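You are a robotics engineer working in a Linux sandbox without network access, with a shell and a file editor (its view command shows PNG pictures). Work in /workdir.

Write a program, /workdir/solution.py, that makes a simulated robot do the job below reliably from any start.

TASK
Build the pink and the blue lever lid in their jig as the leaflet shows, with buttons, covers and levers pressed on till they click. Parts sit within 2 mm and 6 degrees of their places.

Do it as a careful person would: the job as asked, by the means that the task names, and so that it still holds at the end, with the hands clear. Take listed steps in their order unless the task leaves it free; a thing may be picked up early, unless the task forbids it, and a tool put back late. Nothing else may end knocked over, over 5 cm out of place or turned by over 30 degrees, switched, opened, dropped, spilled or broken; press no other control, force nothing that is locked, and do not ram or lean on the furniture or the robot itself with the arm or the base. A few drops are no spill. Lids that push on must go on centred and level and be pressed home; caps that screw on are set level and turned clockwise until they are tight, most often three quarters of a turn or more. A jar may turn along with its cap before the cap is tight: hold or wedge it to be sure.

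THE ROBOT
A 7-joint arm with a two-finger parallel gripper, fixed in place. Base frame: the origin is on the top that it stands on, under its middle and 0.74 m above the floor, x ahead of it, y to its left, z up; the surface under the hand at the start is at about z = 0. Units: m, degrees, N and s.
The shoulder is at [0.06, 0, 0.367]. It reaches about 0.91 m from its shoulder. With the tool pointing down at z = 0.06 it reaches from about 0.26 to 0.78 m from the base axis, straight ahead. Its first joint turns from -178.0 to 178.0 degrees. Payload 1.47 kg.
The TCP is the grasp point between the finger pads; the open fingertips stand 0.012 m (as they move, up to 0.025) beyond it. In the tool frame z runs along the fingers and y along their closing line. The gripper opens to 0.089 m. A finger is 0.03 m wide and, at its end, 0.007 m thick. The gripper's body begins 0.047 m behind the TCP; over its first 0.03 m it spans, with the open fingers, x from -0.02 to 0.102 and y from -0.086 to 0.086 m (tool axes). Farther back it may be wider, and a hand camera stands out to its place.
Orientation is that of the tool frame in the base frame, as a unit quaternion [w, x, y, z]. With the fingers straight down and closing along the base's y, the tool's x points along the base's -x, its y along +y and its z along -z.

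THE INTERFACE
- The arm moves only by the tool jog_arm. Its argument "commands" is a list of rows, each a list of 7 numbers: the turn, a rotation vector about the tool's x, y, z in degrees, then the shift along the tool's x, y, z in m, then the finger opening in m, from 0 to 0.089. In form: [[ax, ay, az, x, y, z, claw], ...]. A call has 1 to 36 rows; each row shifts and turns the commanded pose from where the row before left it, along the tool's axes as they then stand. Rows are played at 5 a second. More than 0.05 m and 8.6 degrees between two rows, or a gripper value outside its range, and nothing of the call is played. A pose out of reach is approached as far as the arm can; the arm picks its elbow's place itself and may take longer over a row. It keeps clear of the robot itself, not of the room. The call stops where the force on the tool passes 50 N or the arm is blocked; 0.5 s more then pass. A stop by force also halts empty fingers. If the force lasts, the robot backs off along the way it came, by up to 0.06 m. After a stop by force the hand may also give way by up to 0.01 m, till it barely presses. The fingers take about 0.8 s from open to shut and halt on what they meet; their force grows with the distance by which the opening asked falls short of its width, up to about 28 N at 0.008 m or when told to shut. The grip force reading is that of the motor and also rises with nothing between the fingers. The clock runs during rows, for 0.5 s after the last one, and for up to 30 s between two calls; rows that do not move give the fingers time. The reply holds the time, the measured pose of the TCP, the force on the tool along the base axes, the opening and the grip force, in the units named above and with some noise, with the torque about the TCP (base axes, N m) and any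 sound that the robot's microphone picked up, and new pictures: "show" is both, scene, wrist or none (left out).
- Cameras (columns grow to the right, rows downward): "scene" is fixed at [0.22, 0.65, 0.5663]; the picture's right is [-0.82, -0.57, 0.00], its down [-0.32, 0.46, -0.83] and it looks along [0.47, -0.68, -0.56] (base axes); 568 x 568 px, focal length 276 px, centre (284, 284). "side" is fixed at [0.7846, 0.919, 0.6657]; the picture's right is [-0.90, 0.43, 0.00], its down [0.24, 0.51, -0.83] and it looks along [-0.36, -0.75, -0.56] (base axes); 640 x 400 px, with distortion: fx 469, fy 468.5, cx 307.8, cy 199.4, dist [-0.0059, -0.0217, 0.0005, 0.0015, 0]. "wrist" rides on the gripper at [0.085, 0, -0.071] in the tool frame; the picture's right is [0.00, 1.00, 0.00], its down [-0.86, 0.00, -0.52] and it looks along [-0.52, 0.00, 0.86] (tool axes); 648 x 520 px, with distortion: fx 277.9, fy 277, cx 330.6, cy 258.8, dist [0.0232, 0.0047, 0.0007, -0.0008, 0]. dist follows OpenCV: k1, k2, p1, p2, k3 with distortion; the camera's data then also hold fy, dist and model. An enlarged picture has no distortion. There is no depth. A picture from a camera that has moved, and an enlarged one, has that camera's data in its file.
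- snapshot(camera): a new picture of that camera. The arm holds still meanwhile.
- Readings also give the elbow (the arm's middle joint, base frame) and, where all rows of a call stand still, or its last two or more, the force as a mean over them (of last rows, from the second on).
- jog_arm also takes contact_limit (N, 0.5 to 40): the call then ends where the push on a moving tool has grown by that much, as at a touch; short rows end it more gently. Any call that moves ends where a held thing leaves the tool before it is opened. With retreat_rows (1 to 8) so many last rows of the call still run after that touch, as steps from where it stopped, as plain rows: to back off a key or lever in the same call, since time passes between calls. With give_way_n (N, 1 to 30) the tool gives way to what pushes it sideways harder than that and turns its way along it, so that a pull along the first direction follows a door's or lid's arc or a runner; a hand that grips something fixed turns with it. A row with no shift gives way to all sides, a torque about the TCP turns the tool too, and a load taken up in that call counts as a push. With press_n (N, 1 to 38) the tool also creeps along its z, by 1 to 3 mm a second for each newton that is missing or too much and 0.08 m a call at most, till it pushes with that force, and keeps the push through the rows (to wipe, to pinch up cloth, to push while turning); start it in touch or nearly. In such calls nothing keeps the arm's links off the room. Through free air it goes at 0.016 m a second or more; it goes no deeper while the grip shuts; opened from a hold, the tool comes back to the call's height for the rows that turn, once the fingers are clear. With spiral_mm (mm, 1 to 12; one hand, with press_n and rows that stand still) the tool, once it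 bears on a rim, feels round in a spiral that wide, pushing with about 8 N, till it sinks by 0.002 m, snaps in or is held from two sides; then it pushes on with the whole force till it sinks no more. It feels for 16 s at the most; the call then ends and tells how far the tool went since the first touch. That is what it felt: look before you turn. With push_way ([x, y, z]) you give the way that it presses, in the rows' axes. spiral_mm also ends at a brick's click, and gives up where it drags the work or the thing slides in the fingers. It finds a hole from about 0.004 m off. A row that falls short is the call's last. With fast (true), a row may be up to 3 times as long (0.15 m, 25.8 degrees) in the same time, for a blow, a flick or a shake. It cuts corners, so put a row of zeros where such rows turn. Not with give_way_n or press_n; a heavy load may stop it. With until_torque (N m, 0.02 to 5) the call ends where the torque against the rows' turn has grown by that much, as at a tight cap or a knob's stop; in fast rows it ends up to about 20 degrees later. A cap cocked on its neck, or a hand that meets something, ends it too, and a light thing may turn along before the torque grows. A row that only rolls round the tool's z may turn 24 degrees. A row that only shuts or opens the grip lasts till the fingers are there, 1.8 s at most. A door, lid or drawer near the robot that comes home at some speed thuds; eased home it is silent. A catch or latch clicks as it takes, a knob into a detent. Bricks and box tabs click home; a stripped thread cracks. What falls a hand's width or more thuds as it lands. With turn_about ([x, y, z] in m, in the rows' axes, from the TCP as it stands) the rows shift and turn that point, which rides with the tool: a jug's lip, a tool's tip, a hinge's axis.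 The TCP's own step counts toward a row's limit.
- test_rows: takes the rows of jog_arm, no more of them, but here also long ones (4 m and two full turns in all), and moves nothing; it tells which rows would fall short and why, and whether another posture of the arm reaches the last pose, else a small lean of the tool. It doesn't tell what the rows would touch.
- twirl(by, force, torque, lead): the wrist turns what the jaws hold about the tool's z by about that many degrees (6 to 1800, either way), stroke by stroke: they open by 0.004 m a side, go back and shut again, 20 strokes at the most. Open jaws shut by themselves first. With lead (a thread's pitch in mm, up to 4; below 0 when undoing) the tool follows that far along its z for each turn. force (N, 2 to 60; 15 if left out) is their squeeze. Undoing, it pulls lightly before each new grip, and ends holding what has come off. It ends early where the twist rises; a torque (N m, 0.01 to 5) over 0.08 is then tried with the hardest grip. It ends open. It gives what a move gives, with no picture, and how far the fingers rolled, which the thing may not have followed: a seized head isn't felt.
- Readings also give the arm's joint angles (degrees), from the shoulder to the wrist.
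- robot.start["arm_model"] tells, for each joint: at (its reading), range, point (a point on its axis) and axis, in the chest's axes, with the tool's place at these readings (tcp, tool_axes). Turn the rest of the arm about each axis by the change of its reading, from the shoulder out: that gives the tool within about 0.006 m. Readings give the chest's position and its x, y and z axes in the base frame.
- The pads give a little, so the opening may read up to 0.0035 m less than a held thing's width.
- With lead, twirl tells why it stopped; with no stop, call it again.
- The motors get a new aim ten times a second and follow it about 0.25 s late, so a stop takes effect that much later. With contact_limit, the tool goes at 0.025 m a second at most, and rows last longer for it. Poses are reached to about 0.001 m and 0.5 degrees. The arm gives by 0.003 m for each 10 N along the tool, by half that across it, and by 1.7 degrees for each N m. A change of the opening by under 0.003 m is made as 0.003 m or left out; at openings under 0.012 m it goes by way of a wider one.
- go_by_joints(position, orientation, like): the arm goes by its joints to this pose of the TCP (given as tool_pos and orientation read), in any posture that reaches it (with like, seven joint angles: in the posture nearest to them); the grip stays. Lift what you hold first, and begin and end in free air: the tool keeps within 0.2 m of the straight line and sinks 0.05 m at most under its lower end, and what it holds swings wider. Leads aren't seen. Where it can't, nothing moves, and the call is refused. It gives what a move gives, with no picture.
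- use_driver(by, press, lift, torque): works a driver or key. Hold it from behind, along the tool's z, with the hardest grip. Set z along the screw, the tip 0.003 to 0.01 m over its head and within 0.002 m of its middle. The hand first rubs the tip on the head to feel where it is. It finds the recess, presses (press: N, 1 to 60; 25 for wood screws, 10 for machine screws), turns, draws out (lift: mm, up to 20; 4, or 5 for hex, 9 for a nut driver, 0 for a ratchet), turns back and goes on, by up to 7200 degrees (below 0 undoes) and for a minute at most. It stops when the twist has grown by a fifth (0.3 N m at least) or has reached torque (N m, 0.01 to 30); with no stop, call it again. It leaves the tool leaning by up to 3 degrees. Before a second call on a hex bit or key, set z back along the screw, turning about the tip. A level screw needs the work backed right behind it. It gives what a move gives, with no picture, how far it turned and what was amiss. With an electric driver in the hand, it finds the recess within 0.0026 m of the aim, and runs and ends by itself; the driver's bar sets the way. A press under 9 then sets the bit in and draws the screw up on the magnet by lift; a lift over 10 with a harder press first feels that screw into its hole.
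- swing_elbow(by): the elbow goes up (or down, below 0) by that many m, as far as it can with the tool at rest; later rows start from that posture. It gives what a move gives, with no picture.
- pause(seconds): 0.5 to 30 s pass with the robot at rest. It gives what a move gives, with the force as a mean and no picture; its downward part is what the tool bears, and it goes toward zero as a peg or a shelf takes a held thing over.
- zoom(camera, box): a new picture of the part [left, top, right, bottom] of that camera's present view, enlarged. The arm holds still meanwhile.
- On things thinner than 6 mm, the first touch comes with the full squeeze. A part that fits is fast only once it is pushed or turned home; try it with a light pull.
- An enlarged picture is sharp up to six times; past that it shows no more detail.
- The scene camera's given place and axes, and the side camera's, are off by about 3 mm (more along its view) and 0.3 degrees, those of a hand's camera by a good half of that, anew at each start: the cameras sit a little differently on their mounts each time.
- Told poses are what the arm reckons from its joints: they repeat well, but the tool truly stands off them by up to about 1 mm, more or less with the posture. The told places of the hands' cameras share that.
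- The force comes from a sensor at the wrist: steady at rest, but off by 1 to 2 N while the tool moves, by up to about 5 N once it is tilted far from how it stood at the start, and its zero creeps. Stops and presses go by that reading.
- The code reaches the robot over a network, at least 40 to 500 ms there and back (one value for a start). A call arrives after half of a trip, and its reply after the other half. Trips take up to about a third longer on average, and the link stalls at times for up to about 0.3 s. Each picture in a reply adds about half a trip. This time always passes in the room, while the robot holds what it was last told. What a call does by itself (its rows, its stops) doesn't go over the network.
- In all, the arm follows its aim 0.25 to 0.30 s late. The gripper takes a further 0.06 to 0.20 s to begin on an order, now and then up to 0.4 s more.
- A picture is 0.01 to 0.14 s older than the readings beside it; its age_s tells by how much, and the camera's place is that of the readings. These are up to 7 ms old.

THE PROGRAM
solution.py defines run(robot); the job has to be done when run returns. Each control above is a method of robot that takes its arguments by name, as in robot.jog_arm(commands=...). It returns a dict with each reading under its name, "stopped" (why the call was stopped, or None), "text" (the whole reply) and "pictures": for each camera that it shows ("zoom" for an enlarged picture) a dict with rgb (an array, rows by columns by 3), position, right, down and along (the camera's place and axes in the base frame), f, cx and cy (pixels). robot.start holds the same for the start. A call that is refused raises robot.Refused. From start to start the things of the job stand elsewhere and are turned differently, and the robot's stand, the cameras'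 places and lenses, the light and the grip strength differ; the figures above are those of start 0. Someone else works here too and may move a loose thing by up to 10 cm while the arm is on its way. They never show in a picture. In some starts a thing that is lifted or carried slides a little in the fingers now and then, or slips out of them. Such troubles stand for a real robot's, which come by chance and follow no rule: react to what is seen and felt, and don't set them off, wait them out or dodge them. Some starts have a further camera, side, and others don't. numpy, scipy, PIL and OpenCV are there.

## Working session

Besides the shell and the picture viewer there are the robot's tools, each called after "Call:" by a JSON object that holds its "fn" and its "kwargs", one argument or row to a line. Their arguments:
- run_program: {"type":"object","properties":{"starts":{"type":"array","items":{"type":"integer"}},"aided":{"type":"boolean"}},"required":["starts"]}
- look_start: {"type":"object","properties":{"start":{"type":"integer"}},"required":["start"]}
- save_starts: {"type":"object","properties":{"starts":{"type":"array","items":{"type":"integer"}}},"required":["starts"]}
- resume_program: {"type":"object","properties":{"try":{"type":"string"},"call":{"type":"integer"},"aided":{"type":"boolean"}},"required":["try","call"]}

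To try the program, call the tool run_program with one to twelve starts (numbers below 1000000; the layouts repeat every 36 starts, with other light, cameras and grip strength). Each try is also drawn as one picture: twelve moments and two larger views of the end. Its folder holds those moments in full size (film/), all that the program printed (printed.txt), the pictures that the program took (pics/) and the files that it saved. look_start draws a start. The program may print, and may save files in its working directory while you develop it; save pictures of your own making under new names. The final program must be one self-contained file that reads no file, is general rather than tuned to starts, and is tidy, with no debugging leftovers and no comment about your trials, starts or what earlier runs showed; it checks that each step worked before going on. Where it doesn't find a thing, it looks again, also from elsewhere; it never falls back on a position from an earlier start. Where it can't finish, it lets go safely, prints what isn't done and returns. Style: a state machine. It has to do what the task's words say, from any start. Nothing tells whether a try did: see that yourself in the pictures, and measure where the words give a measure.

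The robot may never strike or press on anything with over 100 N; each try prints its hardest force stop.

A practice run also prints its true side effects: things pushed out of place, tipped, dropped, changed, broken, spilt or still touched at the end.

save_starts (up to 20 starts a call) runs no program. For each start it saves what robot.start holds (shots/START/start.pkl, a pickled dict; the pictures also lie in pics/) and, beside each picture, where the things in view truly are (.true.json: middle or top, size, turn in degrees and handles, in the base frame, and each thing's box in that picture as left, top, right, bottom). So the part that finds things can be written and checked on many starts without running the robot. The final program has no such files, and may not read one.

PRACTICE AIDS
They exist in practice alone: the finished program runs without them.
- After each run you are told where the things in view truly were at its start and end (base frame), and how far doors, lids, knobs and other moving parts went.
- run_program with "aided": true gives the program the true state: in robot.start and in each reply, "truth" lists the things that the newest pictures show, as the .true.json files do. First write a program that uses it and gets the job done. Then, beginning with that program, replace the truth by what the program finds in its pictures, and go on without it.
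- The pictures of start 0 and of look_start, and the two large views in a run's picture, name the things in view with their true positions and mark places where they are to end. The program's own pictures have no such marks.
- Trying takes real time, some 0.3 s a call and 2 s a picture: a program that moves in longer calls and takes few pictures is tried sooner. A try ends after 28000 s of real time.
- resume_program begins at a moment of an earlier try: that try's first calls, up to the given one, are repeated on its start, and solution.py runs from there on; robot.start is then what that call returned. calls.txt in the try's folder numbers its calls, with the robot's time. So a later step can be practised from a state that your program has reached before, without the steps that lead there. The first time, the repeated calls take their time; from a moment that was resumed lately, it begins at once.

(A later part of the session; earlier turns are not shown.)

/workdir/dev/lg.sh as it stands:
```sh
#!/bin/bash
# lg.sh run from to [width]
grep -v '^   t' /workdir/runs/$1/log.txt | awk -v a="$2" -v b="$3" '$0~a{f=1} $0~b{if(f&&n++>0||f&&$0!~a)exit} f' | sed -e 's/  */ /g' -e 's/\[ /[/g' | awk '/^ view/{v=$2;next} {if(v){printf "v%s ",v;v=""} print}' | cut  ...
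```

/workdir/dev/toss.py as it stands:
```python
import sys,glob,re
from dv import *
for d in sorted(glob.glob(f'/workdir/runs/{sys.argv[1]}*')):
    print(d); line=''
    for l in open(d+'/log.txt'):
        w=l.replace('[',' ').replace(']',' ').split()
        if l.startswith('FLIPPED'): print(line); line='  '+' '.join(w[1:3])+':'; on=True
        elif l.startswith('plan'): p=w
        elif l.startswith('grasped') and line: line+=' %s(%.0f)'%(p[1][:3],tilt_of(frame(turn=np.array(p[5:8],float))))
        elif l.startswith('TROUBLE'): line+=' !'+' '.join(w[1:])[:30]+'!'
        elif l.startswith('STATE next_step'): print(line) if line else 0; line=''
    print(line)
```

Call:
{"fn": "run_program", "kwargs": {
  "starts": [62,63,65,69]
}}

```text
start 62: the program ran to its end; ended at 1439 s after 830 calls; force stops 0; side effects: lev stopper pink on the floor; picture: runs/053_start62/film.png
truly, at the start (base frame, m): lid valve middle [0.554, 0.076, 0.023], turned -26.0 degrees; valve seal middle [0.469, 0.263, 0.006], turned -107.0 degrees; lid stopper middle [0.637, 0.38, 0.012], turned 57.0 degrees; valve spring middle [0.526, 0.209, 0.008], turned -62.0 degrees; lid valve middle [0.486, -0.052, 0.023], turned 104.0 degrees; valve seal middle [0.217, -0.107, 0.006], turned -104.0 degrees; lid stopper middle [0.637, 0.124, 0.012], turned 17.0 degrees; valve spring middle [0.462, 0.001, 0.008], turned -100.0 degrees; valve button middle [0.634, 0.261, 0.006], turned 144.0 degrees; lid cover middle [0.754, 0.284, 0.014], turned -13.0 degrees; lid lever middle [0.543, 0.005, 0.005], turned -59.0 degrees; valve button middle [0.256, -0.164, 0.006], turned 76.0 degrees; lid cover middle [0.368, -0.112, 0.014], turned -44.0 degrees; lid lever middle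 [0.376, -0.235, 0.005], turned 73.0 degrees
truly, at the end (base frame, m): lid valve middle [0.445, 0.142, 0.035], turned 3.0 degrees; valve seal middle [0.445, 0.142, 0.022], turned -163.0 degrees; lid stopper middle [0.916, 0.047, -0.714], turned 111.0 degrees; valve spring middle [0.526, 0.209, 0.008], turned -62.0 degrees; lid valve middle [0.368, 0.063, 0.035], turned 92.0 degrees; valve seal middle [0.369, 0.063, 0.022], turned -20.0 degrees; lid stopper middle [0.637, 0.124, 0.012], turned 17.0 degrees; valve spring middle [0.462, 0.001, 0.008], turned -100.0 degrees; valve button middle [0.634, 0.261, 0.006], turned 144.0 degrees; lid cover middle [0.754, 0.284, 0.014], turned -13.0 degrees; lid lever middle [0.543, 0.005, 0.005], turned -59.0 degrees; valve button middle [0.256, -0.164, 0.006], turned 76.0 degrees; lid cover middle [0.368, -0.112, 0.014], turned -44.0 degrees; lid lever middle [0.376, -0.235, 0.005], turned 73.0 degrees
valve of the blue lid: it is nowhere to be seen
stopper of the pink lid: it is nowhere to be seen
stopper of the pink lid: it is nowhere to be seen
stopper of the pink lid: it is nowhere to be seen
stopper of the pink lid: it is nowhere to be seen
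Not done: stopper of the pink lid, stopper of the blue lid, spring of the pink lid, spring of the blue lid, button of the pink lid, button of the blue lid, cover of the pink lid, cover of the blue lid, lever of the pink lid, lever of the blue lid

start 63: the program ran to its end; ended at 1609 s after 960 calls; force stops 0; side effects: none; picture: runs/053_start63/film.png
truly, at the start (base frame, m): lid valve middle [0.432, -0.284, 0.023], turned 20.0 degrees; valve seal middle [0.328, 0.094, 0.006], turned 121.0 degrees; lid stopper middle [0.231, -0.05, 0.012], turned -4.0 degrees; valve spring middle [0.368, 0.163, 0.008], turned 0.0 degrees; lid valve middle [0.378, -0.222, 0.023], turned 21.0 degrees; valve seal middle [0.305, -0.392, 0.006], turned 107.0 degrees; lid stopper middle [0.222, -0.398, 0.012], turned -169.0 degrees; valve spring middle [0.431, -0.18, 0.008], turned 172.0 degrees; valve button middle [0.397, -0.046, 0.006], turned 18.0 degrees; lid cover middle [0.17, 0.13, 0.014], turned 40.0 degrees; lid lever middle [0.336, -0.057, 0.005], turned 24.0 degrees; valve button middle [0.379, -0.392, 0.006], turned -52.0 degrees; lid cover middle [0.311, -0.47, 0.014], turned -86.0 degrees; lid lever middle [0.445, -0.597, 0.005], turned 124.0 degrees; leaflet middle [0.579, -0.24, 0.133], turned -90.0 degrees
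truly, at the end (base frame, m): 
valve of the pink lid: it is no longer where it was
seal of the pink lid: a move ended early (the held thing left the tool; the commanded pose is now the measured one)
spring of the pink lid: a move ended early (the held thing left the tool; the commanded pose is now the measured one)
spring of the blue lid: a move ended early (the held thing left the tool; the commanded pose is now the measured one)
spring of the blue lid: it is nowhere to be seen
spring of the blue lid: it is nowhere to be seen
spring of the blue lid: it is nowhere to be seen
spring of the blue lid: it is nowhere to be seen
Not done: spring of the blue lid, button of the pink lid, button of the blue lid, cover of the pink lid, cover of the blue lid, lever of the pink lid, lever of the blue lid

start 65: the program ran to its end; ended at 963 s after 522 calls; force stops 0; side effects: lev valve pink on the floor; picture: runs/053_start65/film.png
truly, at the start (base frame, m): lid valve middle [0.464, 0.048, 0.023], turned 133.0 degrees; valve seal middle [0.43, 0.3, 0.006], turned -173.0 degrees; lid stopper middle [0.545, 0.146, 0.012], turned 167.0 degrees; valve spring middle [0.612, 0.204, 0.008], turned -169.0 degrees; lid valve middle [0.343, -0.099, 0.023], turned -164.0 degrees; valve seal middle [0.327, -0.25, 0.006], turned -69.0 degrees; lid stopper middle [0.409, -0.013, 0.012], turned 93.0 degrees; valve spring middle [0.2, -0.227, 0.008], turned -90.0 degrees; valve button middle [0.608, 0.054, 0.006], turned -137.0 degrees; lid cover middle [0.569, 0.341, 0.014], turned -77.0 degrees; lid lever middle [0.657, 0.276, 0.005], turned 134.0 degrees; valve button middle [0.242, -0.023, 0.006], turned -117.0 degrees; lid cover middle [0.364, -0.354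, 0.014], turned -151.0 degrees; lid lever middle [0.209, -0.006, 0.005], turned -6.0 degrees; leaflet middle [0.593, -0.155, 0.133], turned -135.0 degrees
truly, at the end (base frame, m): lid valve middle [0.468, 0.733, -0.729], turned 155.0 degrees; valve seal middle [0.43, 0.3, 0.006], turned -173.0 degrees; lid stopper middle [0.545, 0.146, 0.012], turned 167.0 degrees; valve spring middle [0.612, 0.204, 0.008], turned -169.0 degrees; lid valve middle [0.41, 0.106, 0.035], turned 93.0 degrees; valve seal middle [0.327, -0.25, 0.006], turned -69.0 degrees; lid stopper middle [0.409, -0.013, 0.012], turned 93.0 degrees; valve spring middle [0.2, -0.227, 0.008], turned -90.0 degrees; valve button middle [0.608, 0.054, 0.006], turned -137.0 degrees; lid cover middle [0.569, 0.341, 0.014], turned -77.0 degrees; lid lever middle [0.657, 0.276, 0.005], turned 134.0 degrees; valve button middle [0.242, -0.023, 0.006], turned -117.0 degrees; lid cover middle [0.364, -0.354, 0.014], turned -151.0 degrees; lid lever middle [0.209, -0.006, 0.005], turned -6.0 degrees
valve of the blue lid: it is nowhere to be seen
valve of the blue lid: it is nowhere to be seen
valve of the blue lid: it is nowhere to be seen
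valve of the blue lid: it is nowhere to be seen
Not done: valve of the blue lid, seal of the pink lid, seal of the blue lid, stopper of the pink lid, stopper of the blue lid, spring of the pink lid, spring of the blue lid, button of the pink lid, button of the blue lid, cover of the pink lid, cover of the blue lid, lever of the pink lid, lever of the blue lid

start 69: the program ran to its end; ended at 983 s after 498 calls; force stops 0; side effects: none; picture: runs/053_start69/film.png
truly, at the start (base frame, m): lid valve middle [0.567, -0.32, 0.023], turned -162.0 degrees; valve seal middle [0.422, -0.364, 0.006], turned -100.0 degrees; lid stopper middle [0.493, -0.367, 0.012], turned 148.0 degrees; valve spring middle [0.552, -0.383, 0.008], turned 70.0 degrees; lid valve middle [0.339, -0.363, 0.023], turned -157.0 degrees; valve seal middle [0.095, -0.244, 0.006], turned -34.0 degrees; lid stopper middle [0.189, -0.242, 0.012], turned 118.0 degrees; valve spring middle [0.265, -0.362, 0.008], turned 81.0 degrees; valve button middle [0.611, -0.401, 0.006], turned 165.0 degrees; lid cover middle [0.651, -0.172, 0.014], turned 115.0 degrees; lid lever middle [0.427, -0.45, 0.005], turned 168.0 degrees; valve button middle [0.042, -0.31, 0.006], turned -142.0 degrees; lid cover middle [0.15, -0.413, 0.014], turned -165.0 degrees; lid lever middle [0.059, -0.513, 0.005], turned -135.0 degrees; leaflet middle [0.36, -0.579, 0.133], turned 180.0 degrees
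truly, at the end (base frame, m): lid valve middle [0.42, 0.092, 0.011], turned -28.0 degrees; valve seal middle [0.422, -0.364, 0.006], turned -100.0 degrees; lid stopper middle [0.493, -0.367, 0.012], turned 148.0 degrees; valve spring middle [0.552, -0.383, 0.008], turned 70.0 degrees; lid valve middle [0.415, -0.266, 0.035], turned 149.0 degrees; valve seal middle [0.095, -0.244, 0.006], turned -34.0 degrees; lid stopper middle [0.189, -0.242, 0.012], turned 118.0 degrees; valve spring middle [0.265, -0.362, 0.008], turned 81.0 degrees; valve button middle [0.611, -0.401, 0.006], turned 165.0 degrees; lid cover middle [0.651, -0.172, 0.014], turned 115.0 degrees; lid lever middle [0.427, -0.45, 0.005], turned 168.0 degrees; valve button middle [0.042, -0.31, 0.006], turned -142.0 degrees; lid cover middle [0.15, -0.413, 0.014], turned -165.0 degrees; lid lever middle [0.059, -0.513, 0.005], turned -135.0 degrees
valve of the blue lid: it is nowhere to be seen
valve of the blue lid: it is nowhere to be seen
valve of the blue lid: it is nowhere to be seen
valve of the blue lid: it is nowhere to be seen
Not done: valve of the blue lid, seal of the pink lid, seal of the blue lid, stopper of the pink lid, stopper of the blue lid, spring of the pink lid, spring of the blue lid, button of the pink lid, button of the blue lid, cover of the pink lid, cover of the blue lid, lever of the pink lid, lever of the blue lid
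```

```bash
cd /workdir/dev; python3 toss.py 053 | grep -v '^$' | cut -c1-250
```

```text
/workdir/runs/053_start62
  valve pink: val(0)
  valve pink: val(0)
  valve blue: !it is nowhere to be seen! val(0)
  valve blue: val(0)
  seal pink: sea(0)
  seal pink: sea(180) sea(0)
  seal blue: sea(180) sea(180) sea(0)
  seal blue: sea(0)
  stopper pink: !it is nowhere to be seen! !it is nowhere to be seen! !it is nowhere to be seen! !it is nowhere to be seen!
/workdir/runs/053_start63
  valve pink: !it is no longer where it was! val(0)
  valve pink: val(0)
  valve blue: val(108) val(0)
  valve blue: val(0)
 !a move ended early (the held t! sea(0)
  seal pink: sea(0)
  seal blue: sea(0)
  seal blue: sea(180) sea(0)
  stopper pink: sto(0)
  stopper pink: sto(0)
  stopper blue: sto(0)
  stopper blue: sto(0)
  spring pink: spr(0) !a move ended early (the held t! spr(90) spr(0)
 !a move ended early (the held t! spr(90) spr(0)
  spring blue: !it is nowhere to be seen! !it is nowhere to be seen! !it is nowhere to be seen! !it is nowhere to be seen!
/workdir/runs/053_start65
  valve pink: val(0)
  valve pink: val(0)
 !it is nowhere to be seen! !it is nowhere to be seen! !it is nowhere to be seen! !it is nowhere to be seen!
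/workdir/runs/053_start69
  valve pink: val(0)
  valve pink: val(0)
 !it is nowhere to be seen! !it is nowhere to be seen! !it is nowhere to be seen! !it is nowhere to be seen!
```

```bash
cd /workdir/dev; ./lg.sh 053_start63 'FLIPPED spring blue' 'ZZZ' 300 | grep -E 'FLIPPED|spring wire|TROUBLE' | cut -c1-200 | head -20; ./lg.sh 053_start62 'FLIPPED valve blue' 'STATE next_step' 300 | grep -E 'FLIPPED|valve pale|TROUBLE|STATE' | cut -c1-200 | head -20; ls /workdir/runs/053_start63/film
```

```text
FLIPPED spring blue [-41.4 -357.7 113.5]
TROUBLE it is nowhere to be seen 
TROUBLE it is nowhere to be seen 
TROUBLE it is nowhere to be seen 
TROUBLE it is nowhere to be seen 
FLIPPED valve blue [272.6 399.4 86.1]
STATE choose valve blue 155 s call 106
v22  seen valve pale [265.1 456. 0. 0. 0. 0. ] (329, 0.69, 0.36, 0.7) w0.1; doubts
v32  seen valve pale [264.7 455.6 0. 0. 0. 0. ] (363, 0.72, 0.37, 0.67) w0.1; doubts
v34  seen valve pale [265.7 456. 0. 0. 0. 0. ] (364, 0.65, 0.37, 0.66) w0.2; doubts
v44  seen valve pale [266.1 455.3 0. 0. 0. 0. ] (492, 0.8, 0.41, 0.69) w0.2; doubts
TROUBLE it is nowhere to be seen 
STATE recover valve blue 347 s call 207
STATE choose valve blue 349 s call 208
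STATE inspect valve blue 349 s call 208
v48  seen valve pale [266.2 454.4 0. 0. 0. 0. ] (602, 0.91, 0.55, 0.66) w0.6; doubts
STATE choose valve blue 353 s call 212
STATE approach valve blue 353 s call 212
v49  seen valve pale [265.6 455.1 0. 0. 0. 0. ] (467, 0.93, 0.48, 0.64) w0.4; doubts
STATE grasp valve blue 360 s call 217
STATE carry valve blue 364 s call 220
FLIPPED valve blue [399.9 399.2 87.6]
STATE choose valve blue 370 s call 223
v50  seen seal orange [468.6 262.7 0. 0. 0. 0. ] (969, 0.93, 1.0, 0.75) w1.8; valve pale [450. 376.8 0. 0. 0. 0. ] (1002, 0.98, 1.0, 0.73) w1.5; doubts
STATE approach valve blue 374 s call 227
00_0s.png
01_58s.png
02_100s.png
03_162s.png
04_251s.png
05_395s.png
06_550s.png
07_762s.png
08_939s.png
09_1163s.png
10_1361s.png
11_1609s.png
```

View /workdir/runs/053_start63/film.png

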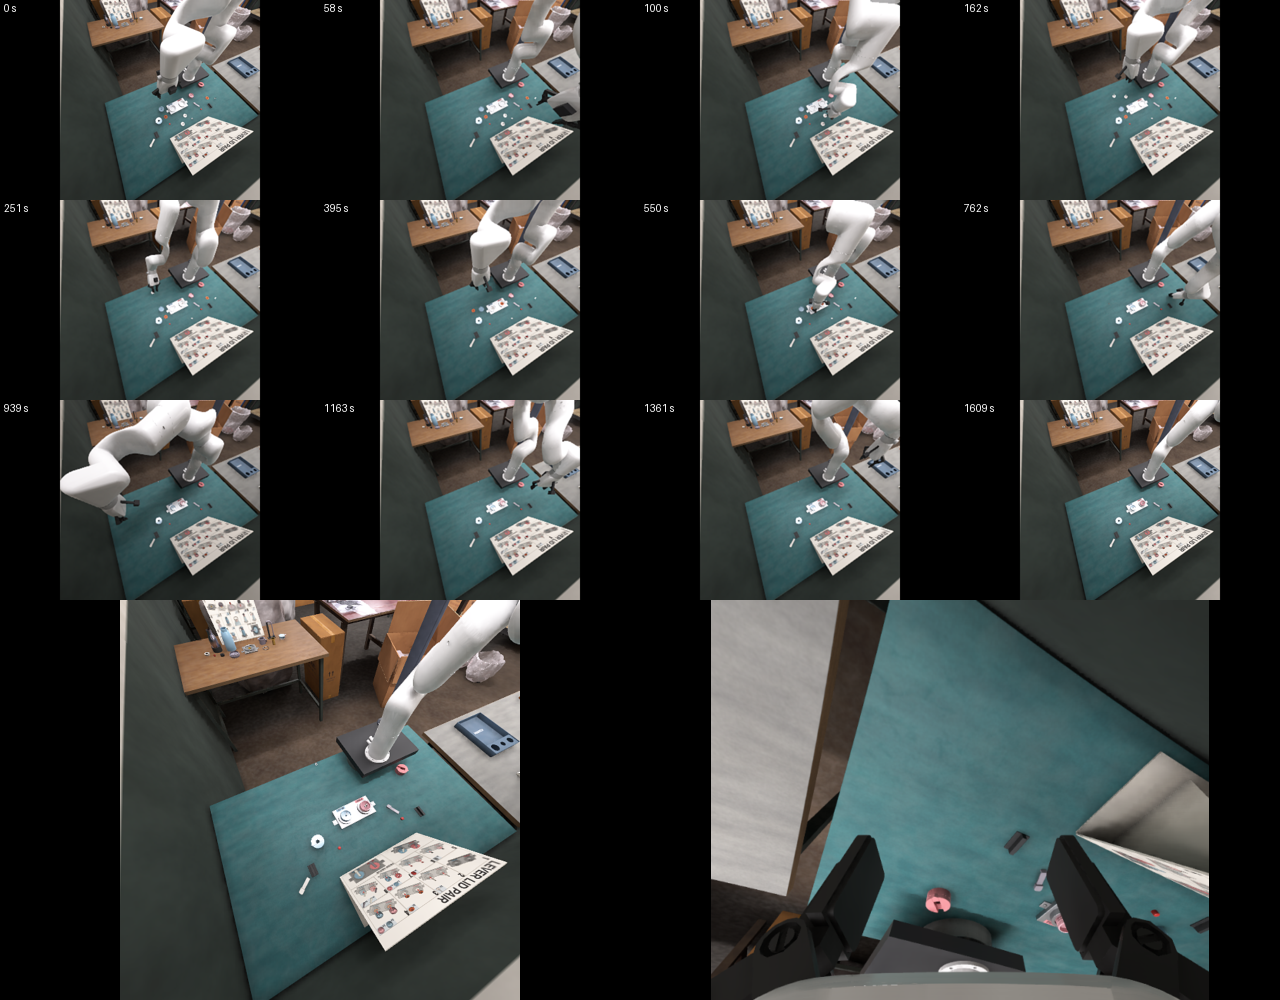

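```bash
cd /workdir/dev; ls; wc -l src/*.py; cat src/a_geometry.py | head -150
```

```text
against.py
build.py
dbg.py
dv.py
e1.py
e2.py
e3.py
e4.py
e5.py
ed.py
falses.py
heldre.py
heldstat.py
jigs.pkl
leaf.py
leaf2.py
leaflets.pkl
lg.sh
lib0.py
lib1.py
meas.py
mk_spring.py
mont.py
plan.py
reg.py
slips.py
slips2.py
smoke.py
spring_data.pkl
spring_rows.pkl
src
src_026
src_030
src_034
src_036
src_040
src_052
stat.py
survey_main.py
t1.py
t10.py
t11.py
t12.py
t13.py
t14.py
t15.py
t16.py
t17.py
t18.py
t19.py
t2.py
t20.py
t21.py
t3.py
t30.py
t31.py
t32.py
t33.pkl
t33.py
t34.py
t35.pkl
t35.py
t36.py
t37.py
t38.py
t39.py
t4.py
t40.py
t5.py
t6.py
t7.py
t8.py
t9.py
tm.py
toss.py
truth.py
tt.py
tune.py
x1.py
x2.py
x_drag.py
x_drop.py
x_flip.py
x_seal.py
x_toss.py
   209 src/a_geometry.py
   134 src/b_things.py
   237 src/c_vision.py
   218 src/d_arm.py
   245 src/e_finding.py
   148 src/f_moving.py
   141 src/g_scouting.py
   225 src/h_holding.py
   454 src/i_job.py
  2011 total
"""Builds the pink and the blue lever lid in their jig.

Lengths are in millimetres and angles in degrees; poses are 4 x 4 matrices.
The program finds leaflet, jig and parts by fitting their shapes to pictures,
and works through the leaflet's steps with the state machine in class Job.
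"""
from collections import namedtuple
from dataclasses import dataclass, field, replace
from functools import cached_property, lru_cache
from itertools import islice, product

import cv2
import numpy as np
from scipy.spatial.transform import Rotation

# ---------------------------------------------------------------- geometry

X, Y, Z = np.eye(3)
SAME = np.eye(4)
inverse = np.linalg.inv
norm = np.linalg.norm


def frame(at=(0, 0, 0), turn=(0, 0, 0)):
    """The pose at a place, turned by a rotation vector."""
    pose = np.eye(4)
    pose[:3, :3] = cv2.Rodrigues(np.radians(np.array(turn, float)))[0]
    pose[:3, 3] = at
    return pose


def turned(axis, angle):
    return frame(turn=axis * angle)


def moved(pose, points):
    """The points, given in the axes of the pose, in the axes that the pose is given in."""
    return np.asarray(points) @ pose[:3, :3].T + pose[:3, 3]


def place_of(pose):
    return pose[..., :3, 3]


def turn_of(pose):
    return Rotation.from_matrix(pose[..., :3, :3]).as_rotvec(degrees=True)


def heading_of(vector):
    return np.degrees(np.arctan2(vector[..., 1], vector[..., 0]))


def tilt_of(pose):
    return np.degrees(np.arccos(np.clip(pose[2, 2], -1, 1)))


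def wrapped(angle):
    return (angle + 180) % 360 - 180


def unit(vectors):
    return vectors / np.maximum(norm(vectors, axis=-1, keepdims=True), 1e-9)


def swing(start, end):
    """The shortest turn that takes one direction to another, as a rotation vector."""
    axis = np.cross(start, end)
    return unit(axis) * np.degrees(np.arctan2(norm(axis), np.dot(start, end)))


def compass(angles):
    """Level unit vectors with these headings."""
    angles = np.radians(angles)
    return np.stack([np.cos(angles), np.sin(angles), np.zeros_like(angles)], -1)


def spaced(start, end, step):
    """Evenly spaced points between two ends, without the ends."""
    start, end = np.array(start, float), np.array(end, float)
    count = max(1, round(norm(end - start) / step))
    return start + np.outer((np.arange(count) + 0.5) / count, end - start)


def strokes(pairs, step):
    """Rows of (point, tangent) along straight lines."""
    rows = [np.empty((0, 6))]
    for start, end in pairs:
        points = spaced(start, end, step)
        rows.append(np.c_[points, np.tile(unit(np.subtract(end, start)), (len(points), 1))])
    return np.vstack(rows)


# ------------------------------------------------------------------ shapes

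class Round:
    """A cylinder, or with another radius at its top a cone, about an upright axis."""

    def __init__(self, radius, bottom, top, top_radius=None, x=0, cut=False):
        self.radii = (radius, top_radius or radius)
        self.heights = (bottom, top)
        self.axis = X * x
        self.cut = cut
        rim = compass(np.arange(0, 360, 15))
        self.corners = np.vstack([self.axis + rim * r + Z * z for r, z in zip(self.radii, self.heights)])

    def distance(self, points):
        z = points[..., 2]
        wall = np.hypot(points[..., 0] - self.axis[0], points[..., 1]) - np.interp(z, self.heights, self.radii)
        return np.maximum(wall, np.maximum(self.heights[0] - z, z - self.heights[1]))

    def edges(self, step):
        rows = []
        for radius, z in zip(self.radii, self.heights):
            angles = np.linspace(0, 360, max(16, round(2 * np.pi * radius / step)), endpoint=False)
            rows.append(np.c_[self.axis + compass(angles) * radius + Z * z, compass(angles + 90)])
        return np.vstack(rows)

    def limbs(self, eye, step):
        """The two lines along which the wall turns away from the eye."""
        toward = eye - self.axis
        if self.cut or self.radii[0] != self.radii[1] or norm(toward[:2]) <= self.radii[0]:
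            return strokes([], step)
        aside = np.degrees(np.arccos(self.radii[0] / norm(toward[:2])))
        feet = self.axis + compass(heading_of(toward) + np.array([aside, -aside])) * self.radii[0]
        return strokes([(foot + Z * self.heights[0], foot + Z * self.heights[1]) for foot in feet], step)


class Prism:
    """A convex anticlockwise outline between two heights, all of it set in a pose."""

    def __init__(self, outline, bottom, top, pose=SAME, cut=False):
        flat = np.c_[outline, np.zeros(len(outline))]
        self.corners = moved(pose, np.vstack([flat + Z * bottom, flat + Z * top]))
        outward = np.vstack([unit(np.cross(np.roll(flat, -1, 0) - flat, Z)), -Z, Z])
        self.normals = outward @ pose[:3, :3].T
        self.offsets = (self.corners @ self.normals.T).max(0)
        self.cut = cut

    def distance(self, points):
        return (points @ self.normals.T - self.offsets).max(-1)

    def edges(self, step):
        low, high = np.split(self.corners, 2)
        return strokes([*zip(low, np.roll(low, 1, 0)), *zip(high, np.roll(high, 1, 0)), *zip(low, high)], step)

    def limbs(self, eye, step):
        return strokes([], step)


def box(x, y, z, cut=False):
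```

```bash
cd /workdir/dev; cat src/b_things.py
```

```text
def label_marks(x):
    corners = [(x - 25, 39, 12.2), (x + 25, 39, 12.2), (x + 25, 53, 12.2), (x - 25, 53, 12.2)]
    return strokes(zip(corners, np.roll(corners, 1, 0)), 3)


def nest_pieces(x):
    return [Round(36, 11, 26, x=x), Round(26.2, 20, 60, x=x, cut=True), Round(26.2, 24.5, 26, 27.7, x=x, cut=True),
            Round(18.2, 12, 60, x=x, cut=True), Round(18.2, 19, 20, 19.2, x=x, cut=True)]


JIG = Shape([box((-99, 99), (-44, 54), (0, 12)), box((-123, 123), (-12, 12), (0, 4)), *nest_pieces(55), *nest_pieces(-55)], 3,
            np.vstack([label_marks(55), label_marks(-55)]))

VALVE = Shape([Round(17.5, 0, 3.3), Round(3.5, 3.3, 45), Round(3.5, 45, 46, 2.5)])
SEAL = Shape([Round(17, 0, 3), Round(7, 3, 11), Round(3.9, 0, 11, cut=True)])
STOPPER = Shape([Round(21.5, 0, 4, 25.5), Round(25.5, 4, 23), Round(25.5, 23, 24, 24.5), Round(22.4, 13.3, 60, cut=True),
                 Round(3.9, 0, 13.3, cut=True), Round(12.5, 0, 9, cut=True)], 2)
BUTTON = Shape([Round(7, 0, 10), Round(7, 10, 11, 2), Round(3.8, 0, 8, cut=True)], 1)
COVER = Shape([Round(30, 0, 26.8), Prism([(14.4, -7.6), (29, -7.6), (33.9, 0), (29, 7.6), (14.4, 7.6)], 18, 26.8),
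               Round(30, 0, 18), box((-29, 14.4), (-7.6, 7.6), (18, 26.8), cut=True),
               box((-31, -28), (-7.6, 7.6), (18, 28), cut=True), Round(9, 15, 18, cut=True),
               Round(26, 0, 15, cut=True)], 2)
SLOT_ENDS = Shape([box((-40, 40), (-7, 7), (17, 28)), box((-12, 12), (-8, 8), (16, 29), cut=True)])
LEVER = Shape([box((-12.5, 33), (-7, 7), (0.4, 3.6)), box((29.2, 33), (-7, 7), (-5, 0.4)),
               Prism([(-12.5, -8.9), (-12.5, 8.9), (-28.4, 8.9), (-31.5, 7.6), (-32.8, 4.5), (-32.8, -4.5),
                      (-31.5, -7.6), (-28.4, -8.9)], 0.7, 8.5)])
SPRING = Shape([Round(5.8, 0, 15.7), Round(4.7, 0, 15.7, cut=True)], 0.8)
TURNS = np.linspace(0, 6, 150)
COIL = 5.1 * compass(360 * TURNS) + np.outer(np.interp(TURNS, (0, 1, 5, 6), (0.4, 1.65, 14.55, 15.8)), Z)
REST = Shape([box((-24.7, 24.7), (-15.5, 15.5), (0, 4)), box((-24.7, 24.7), (-4.7, 4.7), (4, 17.5))], 2)
LEAFLET = Shape([Prism([(-56, 264), (92, 0), (95, 0), (-54, 266)], -210, 210, frame(turn=np.full(3, 120 / np.sqrt(3)))),
                 box((-210, 210), (-97, 93), (0, 2))], 10)
WALLS = Shape([box((-900, 900), (-300, -105), (0, 1200)), box((-900, -650), (-105, 1200), (0, 1200)),
               box((650, 900), (-105, 1200), (0, 1200))])
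BENCH = box((-620, 620), (-85, 660), (-10, 10))
TABLE = Shape([box((-1500, 1500), (-1500, 1500), (-100, 0))])
POLE = Shape([Round(32, 100, 1000)], 10)
STAND = Shape([box((-138, 139), (-131, 217), (69, 103)), Round(110, 0, 69), Round(63, 103, 290, x=60),
               Round(100, 290, 440, x=60)], 10)


@dataclass(eq=False)
class Kind:
    """A kind of thing: its colours, and the turns from upright in which it can lie on the bench."""
    name: str
    shape: Shape
    colours: tuple
    lies: tuple = ((0, 0, 0),)
    is_round: bool = True

    @property
    def rolls(self):
        return self.is_round and any(0 < lie[1] < 180 for lie in self.lies)


KINDS = {kind.name: kind for kind in (
    Kind("valve", VALVE, ("pale",), ((0, 0, 0), (0, 108, 0))),
    Kind("seal", SEAL, ("orange",), ((0, 0, 0), (0, 90, 0), (0, 180, 0))),
    Kind("stopper", STOPPER, ("pink", "blue"), ((0, 0, 0), (0, 90, 0), (0, 180, 0))),
    Kind("spring", SPRING, ("wire",), ((0, 0, 0), (0, 90, 0))),
    Kind("button", BUTTON, ("red",), ((0, 0, 0), (0, 90, 0), (0, 180, 0))),
    Kind("cover", COVER, ("pink", "blue"), ((0, 0, 0), (0, -90, 0), (0, 180, 0)), False),
    Kind("lever", LEVER, ("pale",), ((0, -5, 0), (90, 0, 0), (-90, 0, 0), (179.7, 0, -10)), False),
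    Kind("rest", REST, ("black",), is_round=False))}
JIG_KIND = Kind("jig", JIG, ("grey",), is_round=False)


@dataclass(eq=False)
class Thing:
    """Something in the room. The margin is the distance to keep from it, the weight how well it was seen.

    Its rivals are other ways to lie that fit the picture nearly as well.
    """
    name: str
    shape: Shape
    pose: np.ndarray
    margin: float = 1.5
    colour: str = ""
    weight: float = 0
    examined: bool = False
    tints: list = field(default_factory=list)
    rivals: list = field(default_factory=list)

    @property
    def middle(self):
        return moved(self.pose, self.shape.middle)

    @property
    def corners(self):
        return moved(self.pose, self.shape.corners)

    def stands_over(self, point):
        footprint = cv2.convexHull(np.float32(self.corners[:, :2]))
        return cv2.pointPolygonTest(footprint, (float(point[0]), float(point[1])), True) > -3

    def overlaps(self, other):
        """Whether two sightings cannot both be true; a part may well lie on a rest."""
        alike = (self.name == "rest") == (other.name == "rest")
        return alike and (self.stands_over(other.middle) or other.stands_over(self.middle))


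def fingertip(gap):
    """How far the fingertips stand beyond the TCP at this opening."""
    return 12 + 55 * (np.sqrt(1 - (0.6448 - (89 - gap) / 110) ** 2) - 0.7644)


def hand_boxes(gap):
    """The hand as ranges of x, y and z in the tool's axes: first the two blades, then the rest."""
    half, tip = gap / 2, fingertip(gap)
    fingers = [((-x, x), sorted((side * (half + inner), side * (half + outer))), (tip - back, tip - front))
               for x, inner, outer, front, back in ((15, 0, 7, 0, 42), (9, 7, 12.5, 14, 42), (15, 3, 17, 42, 56),
                                                    (17, 3, 32, 55, 72))
               for side in (1, -1)]
    reach = 50 + 0.41 * gap
    return fingers + [((-21, 21), (-reach, reach), (-80, -47)), ((-38, 38), (-55, 55), (-150, -80)),
                      ((62, 104), (-22, 22), (-102, -52)), ((38, 80), (-15, 15), (-150, -95)),
                      ((-78, -38), (-28, 28), (-155, -85))]


@lru_cache(None)
def hand_shape(gap):
    return Shape([box(*ranges) for ranges in hand_boxes(gap)[:9]], 5)


@lru_cache(None)
def hand_balls(gap):
    """Rows of (x, y, z, radius) that cover the hand's surface."""
    rows = []
    for number, ranges in enumerate(hand_boxes(gap)):
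        step, radius = (5, 0) if number < 4 else (9, 1.5) if number < 8 else (18, 4)
        grid = np.array(list(product(*(np.linspace(a, b, int(np.ceil((b - a) / step)) + 1) for a, b in ranges))))
        skin = grid[box(*ranges).distance(grid) > -0.01]
        rows.append(np.c_[skin, np.full(len(skin), radius)])
    return np.vstack(rows)
```

```bash
cd /workdir/dev; sed -n 150,210p src/a_geometry.py; cat src/c_vision.py
```

```text
def box(x, y, z, cut=False):
    x, y = sorted(x), sorted(y)
    return Prism([(x[0], y[0]), (x[1], y[0]), (x[1], y[1]), (x[0], y[1])], *z, cut=cut)


class Shape:
    """Pieces that are added or cut away in their order, and marks: further lines to be seen."""

    def __init__(self, pieces, step=1.5, marks=None):
        self.pieces, self.step = pieces, step
        self.marks = strokes([], step) if marks is None else marks
        self.solids = [piece.corners for piece in pieces if not piece.cut]
        self.corners = np.vstack(self.solids)
        self.bounds = box(*zip(self.corners.min(0), self.corners.max(0)))
        self.middle = self.bounds.corners.mean(0)
        self.radius = norm(self.corners - self.middle, axis=1).max()

    def distance(self, points):
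        """About how far the points are outside the shape; below zero inside."""
        result = np.full(points.shape[:-1], np.inf)
        for piece in self.pieces:
            distance = piece.distance(points)
            result = np.maximum(result, -distance) if piece.cut else np.minimum(result, distance)
        return result

    def filled(self, lines):
        """The share of a small ring round each line's point that lies in the material."""
        first = unit(np.cross(lines[:, 3:], [0.31, 0.53, 0.79]))
        second = np.cross(lines[:, 3:], first)
        ring = 0.2 * compass(np.arange(0, 360, 12))
        points = lines[:, None, :3] + ring[:, :1] * first[:, None] + ring[:, 1:2] * second[:, None]
        return (self.distance(points) < 0).mean(1)

    @cached_property
    def edges(self):
        lines = np.vstack([piece.edges(self.step) for piece in self.pieces])
        lines = lines[np.unique(lines[:, :3].round(2) + 0.0, axis=0, return_index=True)[1]]
        share = self.filled(lines)
        creased = (abs(share - 0.5) > 0.08) & (abs(share - 0.5) < 0.45)
        return np.vstack([lines[creased], self.marks])

    def lines(self, eye):
        limbs = np.vstack([piece.limbs(eye, self.step) for piece in self.pieces])
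        return np.vstack([self.edges, limbs[abs(self.filled(limbs) - 0.5) < 0.1]])

    def hides(self, points, eye):
        """Which of the points the shape hides from the eye (all in the shape's axes)."""
        rays = unit(eye - points)
        nearest = ((self.middle - points) * rays).sum(1)
        travelled = np.maximum(nearest - self.radius, 0.6)
        hidden = np.zeros(len(points), bool)
        active = np.flatnonzero(norm(points + rays * nearest[:, None] - self.middle, axis=1) < self.radius)
        while len(active):
            distance = self.distance(points[active] + rays[active] * travelled[active, None])
            hidden[active] = distance < -0.12
            travelled[active] += np.maximum(distance, 0.5)
            active = active[~hidden[active] & (travelled[active] < nearest[active] + self.radius)]
        return hidden


# ---------------------------------------------------------------- pictures

CUBE = np.array(list(product((-1, 1), repeat=3)))


def painted(outlines, size):
    mask = np.zeros(tuple(size[::-1]), np.uint8)
    for outline in outlines:
        cv2.fillConvexPoly(mask, np.int32(outline.clip(-6e4, 6e4) * 8), 1, shift=3)
    return mask


def disc(radius):
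    return cv2.getStructuringElement(cv2.MORPH_ELLIPSE, (2 * round(min(radius, 20)) + 1,) * 2)


class View:
    """A picture, freed of distortion, with its camera's pose and the screens that hide parts of it."""

    def __init__(self, picture, pose=None, screens=()):
        self.rgb = np.ascontiguousarray(picture["rgb"], np.uint8)
        self.size = np.array(self.rgb.shape[1::-1])
        self.focal = picture["f"]
        self.centre = np.array([picture["cx"], picture["cy"]]) - 0.5
        if "dist" in picture:
            ideal = np.array([[self.focal, 0, self.centre[0]], [0, self.focal, self.centre[1]], [0, 0, 1]])
            lens = ideal * np.diag([0, picture["fy"] / self.focal - 1, 0]) + ideal
            self.rgb = cv2.undistort(self.rgb, lens, np.array(picture["dist"]), None, ideal)
        if pose is None:
            axes = np.column_stack([picture["right"], picture["down"], picture["along"]])
            pose = frame(np.array(picture["position"]) * 1000, Rotation.from_matrix(axes).as_rotvec(degrees=True))
        self.pose = pose
        self.screens = list(screens)

    @property
    def eye(self):
        return place_of(self.pose)

    def project(self, points):
        local = (np.asarray(points) - self.eye) @ self.pose[:3, :3]
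        return self.centre + self.focal * local[..., :2] / np.maximum(local[..., 2:], 1)

    def on_level(self, pixels, height):
        """Where the rays through the pixels meet a level plane."""
        flat = (np.asarray(pixels) - self.centre) / self.focal
        rays = np.concatenate([flat, np.ones_like(flat[..., :1])], -1) @ self.pose[:3, :3].T
        return self.eye + rays * (height - self.eye[2]) / np.minimum(rays[..., 2:], -0.05)

    def scale(self, points):
        """Pixels to the millimetre at the points."""
        return self.focal / np.maximum((np.asarray(points) - self.eye) @ self.pose[:3, 2], 1)

    @property
    def bench_scale(self):
        return self.scale(self.on_level(self.size / 2, 0))

    def frames(self, points):
        pixels = self.project(points)
        return ((pixels > 3) & (pixels < self.size - 4)).all(-1)

    def shows(self, points, screens=()):
        """Which points lie in the picture and behind none of the screens."""
        shown = self.frames(points)
        for screen in [*self.screens, *screens]:
            back = inverse(screen.pose)
            shown[shown] = ~screen.shape.hides(moved(back, points[shown]), moved(back, self.eye))
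        return shown

    @cached_property
    def slopes(self):
        """The colours' slopes along the rows and along the columns, in units of the picture's grain."""
        smooth = cv2.GaussianBlur(self.rgb.astype(np.float32), (0, 0), 1.0)
        across, down = (cv2.Sobel(smooth, -1, *order, scale=1 / 8) for order in ((1, 0), (0, 1)))
        grain = 1.0 + 1.5 * np.median(norm(across[::4, ::4], axis=-1))
        return across / grain, down / grain

    @cached_property
    def tones(self):
        """Each pixel's redness, brightness and blueness, as logarithms."""
        red, green, blue = np.log(cv2.GaussianBlur(self.rgb.astype(np.float32), (0, 0), 1) + 10).transpose(2, 0, 1)
        return np.dstack([red - green, green, blue - green])

    @cached_property
    def contrasts(self):
        """How each pixel's tones differ from those of the green bench top round it."""
        red, _, blue = self.tones.transpose(2, 0, 1)
        green = (red < -0.22) & (red + blue < -0.18)
        usual = np.median(blue[green]) if green.any() else 0
        top = cv2.erode(np.uint8(green & (cv2.blur(blue, (5, 5)) < usual + 0.05)), np.ones((7, 7)))
        sums = cv2.resize(np.dstack([self.tones, np.ones_like(red)]) * top[..., None], None, fx=0.125, fy=0.125,
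                          interpolation=cv2.INTER_AREA)
        sums = cv2.GaussianBlur(sums, (0, 0), 2.5) + 0.01 * cv2.GaussianBlur(sums, (0, 0), 12) + 1e-5 * sums.mean((0, 1))
        return self.tones - cv2.resize(sums[..., :3] / (sums[..., 3:] + 1e-12), tuple(self.size))

    @cached_property
    def covered(self):
        """How surely each pixel shows something else than the bench top, from 0 to 1; slits and bores count as covered."""
        red, bright, blue = self.contrasts.transpose(2, 0, 1)
        strangeness = np.maximum(red + 0.8 * blue.clip(0) + 0.3 * (bright - 0.15).clip(0), 2.4 * cv2.blur(blue, (3, 3)))
        covered = np.clip(strangeness / 0.16 - 0.5, 0, 1)
        covered = cv2.morphologyEx(covered, cv2.MORPH_CLOSE, disc(1.2 * self.bench_scale))
        _, labels, stats, _ = cv2.connectedComponentsWithStats(np.uint8(covered < 0.7))
        return np.maximum(covered, ((stats[:, 4] < 90 * self.bench_scale ** 2)[labels]) & (labels > 0))

    @cached_property
    def stencil(self):
        """A view that shows no other edges than those against the bench top."""
        cx, cy = self.centre + 0.5
        return View({"rgb": np.dstack([60 * self.covered] * 3), "f": self.focal, "cx": cx, "cy": cy}, self.pose, self.screens)

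    @cached_property
    def colours(self):
        """For each colour's name the pixels that may have it. Glare turns any colour white."""
        red, _, blue = self.tones.transpose(2, 0, 1)
        bright = self.contrasts[..., 1]
        plain = (red > -0.13) & (red < 0.18) & (abs(blue) < 0.18)
        glare = 0.7 * (plain & (bright > 0.5))
        glints = cv2.dilate(cv2.morphologyEx(bright, cv2.MORPH_TOPHAT, disc(2 * self.bench_scale)), disc(2 * self.bench_scale))
        return {"pale": plain * np.clip(1 + 2 * bright, 0, 1), "black": plain * np.clip(-8 * bright, 0, 1),
                "grey": 1.0 * (red < 0.18), "wire": (red < 0.18) * np.clip(8 * glints - 0.6, 0, 1),
                "orange": 1.0 * ((red > 0.2) & (blue < -0.15)),
                "red": np.maximum((red > 0.35) & (blue > -0.22), 0.5 * (red > 0.12)),
                "pink": np.maximum((red > 0.1) & (red < 0.75) & (blue > -0.15), glare),
                "blue": np.maximum((red < -0.03) & (blue - red > 0.12), glare)}

    def outlines(self, shape, pose, grow=0):
        """Convex polygons that make up the silhouette of the shape, grown by so much."""
        steps = grow * CUBE if grow else np.zeros((1, 3))
        solids = [self.ahead(moved(pose, solid[:, None] + steps).reshape(-1, 3)) for solid in shape.solids]
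        return [cv2.convexHull(np.float32(self.project(corners)))[:, 0] for corners in solids if len(corners)]

    def ahead(self, corners):
        """The corners of as much of a convex solid as lies ahead of the camera."""
        depths = (corners - self.eye) @ self.pose[:3, 2] - 25
        front = depths > 0
        shares = depths[front, None] / (depths[front, None] - depths[~front])
        cuts = corners[front, None] + shares[..., None] * (corners[~front] - corners[front, None])
        return np.vstack([corners[front], cuts.reshape(-1, 3)])

    def silhouette(self, things, grow=0):
        """The pixels that the things cover, each grown by so many times its margin."""
        return painted([outline for thing in things for outline in
                        self.outlines(thing.shape, thing.pose, grow * thing.margin)], self.size) > 0

    def edges_near(self, pixels, normals, reach):
        """Offsets and weights of the four clearest edges that cross each pixel's normal within reach."""
        steps = np.arange(-np.ceil(reach) - 1, np.ceil(reach) + 1.1, 0.7)
        spots = (pixels[:, None] + normals[:, None] * steps[:, None]).astype(np.float32)
        across, down = (cv2.remap(slope, spots, None, cv2.INTER_LINEAR) for slope in self.slopes)
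        nx, ny = normals.astype(np.float32).T[:, :, None, None]
        strength = norm(across * nx + down * ny, axis=-1)
        aligned = np.maximum(strength - 1.2 * norm(down * nx - across * ny, axis=-1), 0)[:, 1:-1]
        before, here, after = strength[:, :-2], strength[:, 1:-1], strength[:, 2:]
        weights = ((here > before) & (here >= after)) * aligned ** 2 / (aligned ** 2 + 1 + 2 * aligned)
        offsets = steps[1:-1] + 0.35 * (before - after) / np.minimum(before - 2 * here + after, -1e-6)
        best = np.argsort(-weights, axis=1)[:, :4]
        return np.take_along_axis(offsets, best, 1).clip(-999, 999), np.take_along_axis(weights, best, 1)


Fit = namedtuple("Fit", "pose support seen")


def sight_lines(view, shape, pose, screens):
    """The shape's visible edge points and, for each, the normal in the picture."""
    lines = shape.lines(moved(inverse(pose), view.eye))
    points, tangents = moved(pose, lines[:, :3]), lines[:, 3:] @ pose[:3, :3].T
    along = view.project(points + 0.1 * tangents) - view.project(points)
    keep = view.shows(points, [Thing("", shape, pose), *screens]) & (norm(along, axis=1) > 0.03 * view.scale(points))
    return points[keep], unit(along[keep]) @ [[0, 1], [-1, 0]]


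def fit(shape, pose, views, spread, screens=(), axes=SAME, pivot=None, mount_spread=(0,) * 6):
    """Moves a shape till its edges lie on those in the views.

    The spread says how far off the pose may be: three shifts along the axes, and three turns about
    them through the pivot. With a mount_spread the views' common camera mount is corrected as well.
    The support is the share of the visible edges that were found.
    """
    spreads = np.array([*spread, *mount_spread], float)
    free = spreads > 0
    pivot = shape.middle if pivot is None else pivot
    basis = axes[:3, :3]
    total = np.zeros(free.sum())
    random = np.random.default_rng(0)
    support = seen = 0
    for scatter, starts in ((1, 60), (0.4, 20), (0.1, 1), (0.03, 1)):
        origin = moved(pose, pivot)
        gathered = []
        for view in views:
            points, normals = sight_lines(view, shape, pose, screens)
            if len(points) < 5:
                continue
            pixels, scale = view.project(points), view.scale(points)
            slant = -((pixels - view.centre) * normals).sum(1) / view.focal
            pull = np.c_[normals, slant] @ view.pose[:3, :3].T
            effect = np.c_[pull @ basis, np.radians(np.cross(points - origin, pull)) @ basis,
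                           -pull @ view.pose[:3, :3], -np.radians(np.cross(points - view.eye, pull)) @ view.pose[:3, :3]]
            effect = effect[:, free] * spreads[free]
            blur = max(0.2, 0.8 / np.median(scale))
            reach = 2.2 * scatter * np.percentile(norm(effect, axis=1), 90) + 4 * blur
            offsets, weights = view.edges_near(pixels, normals, reach * np.median(scale))
            gathered.append((effect, offsets / scale[:, None], weights, np.full(len(points), blur)))
        if not gathered:
            return Fit(pose, 0, 0)
        effect, offsets, weights, blur = (np.concatenate(column) for column in zip(*gathered))
        tries = scatter * random.normal(size=(starts, len(total))) * (np.arange(starts) > 0)[:, None]
        step, support = settle(effect, offsets, weights, blur, tries, total, scatter)
        seen = len(effect) * shape.step
        total += step
        change = np.zeros(12)
        change[free] = step * spreads[free]
        pose = frame(origin + basis @ change[:3], basis @ change[3:6]) @ frame(-origin) @ pose
        for view in views:
            view.pose = view.pose @ frame(change[6:9], change[9:])
    return Fit(pose, support, seen)


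def settle(effect, offsets, weights, blur, tries, total, scatter):
    """Lets each try slide onto the nearest edges; gives the best one and its support."""
    count = effect.shape[1]
    worth = min(0.25, 60 / len(effect))
    products = (effect[:, :, None] * effect[:, None]).reshape(len(effect), -1)
    wide = 0.4 * scatter * np.percentile(norm(effect, axis=1), 75)
    for share in (1, 0.7, 0.5, 0.3, 0.15, 0, 0, 0):
        width = blur + share * wide
        misses = offsets - (tries @ effect.T)[..., None]
        pulls = weights * np.exp(-0.5 * (misses / width[:, None]) ** 2)
        held = pulls.sum(-1)
        trust = worth * np.minimum(held, 1) / width ** 2
        miss = (pulls * misses).sum(-1) / (held + 1e-9)
        stiffness = (trust @ products).reshape(-1, count, count) + np.eye(count)
        tries = tries + np.linalg.solve(stiffness, ((trust * miss) @ effect - total - tries)[..., None])[..., 0]
    found = pulls.max(-1)
    best = np.argmax(worth * found.sum(1) - 0.25 * ((total + tries) ** 2).sum(1))
    return tries[best], found[best].mean()
```

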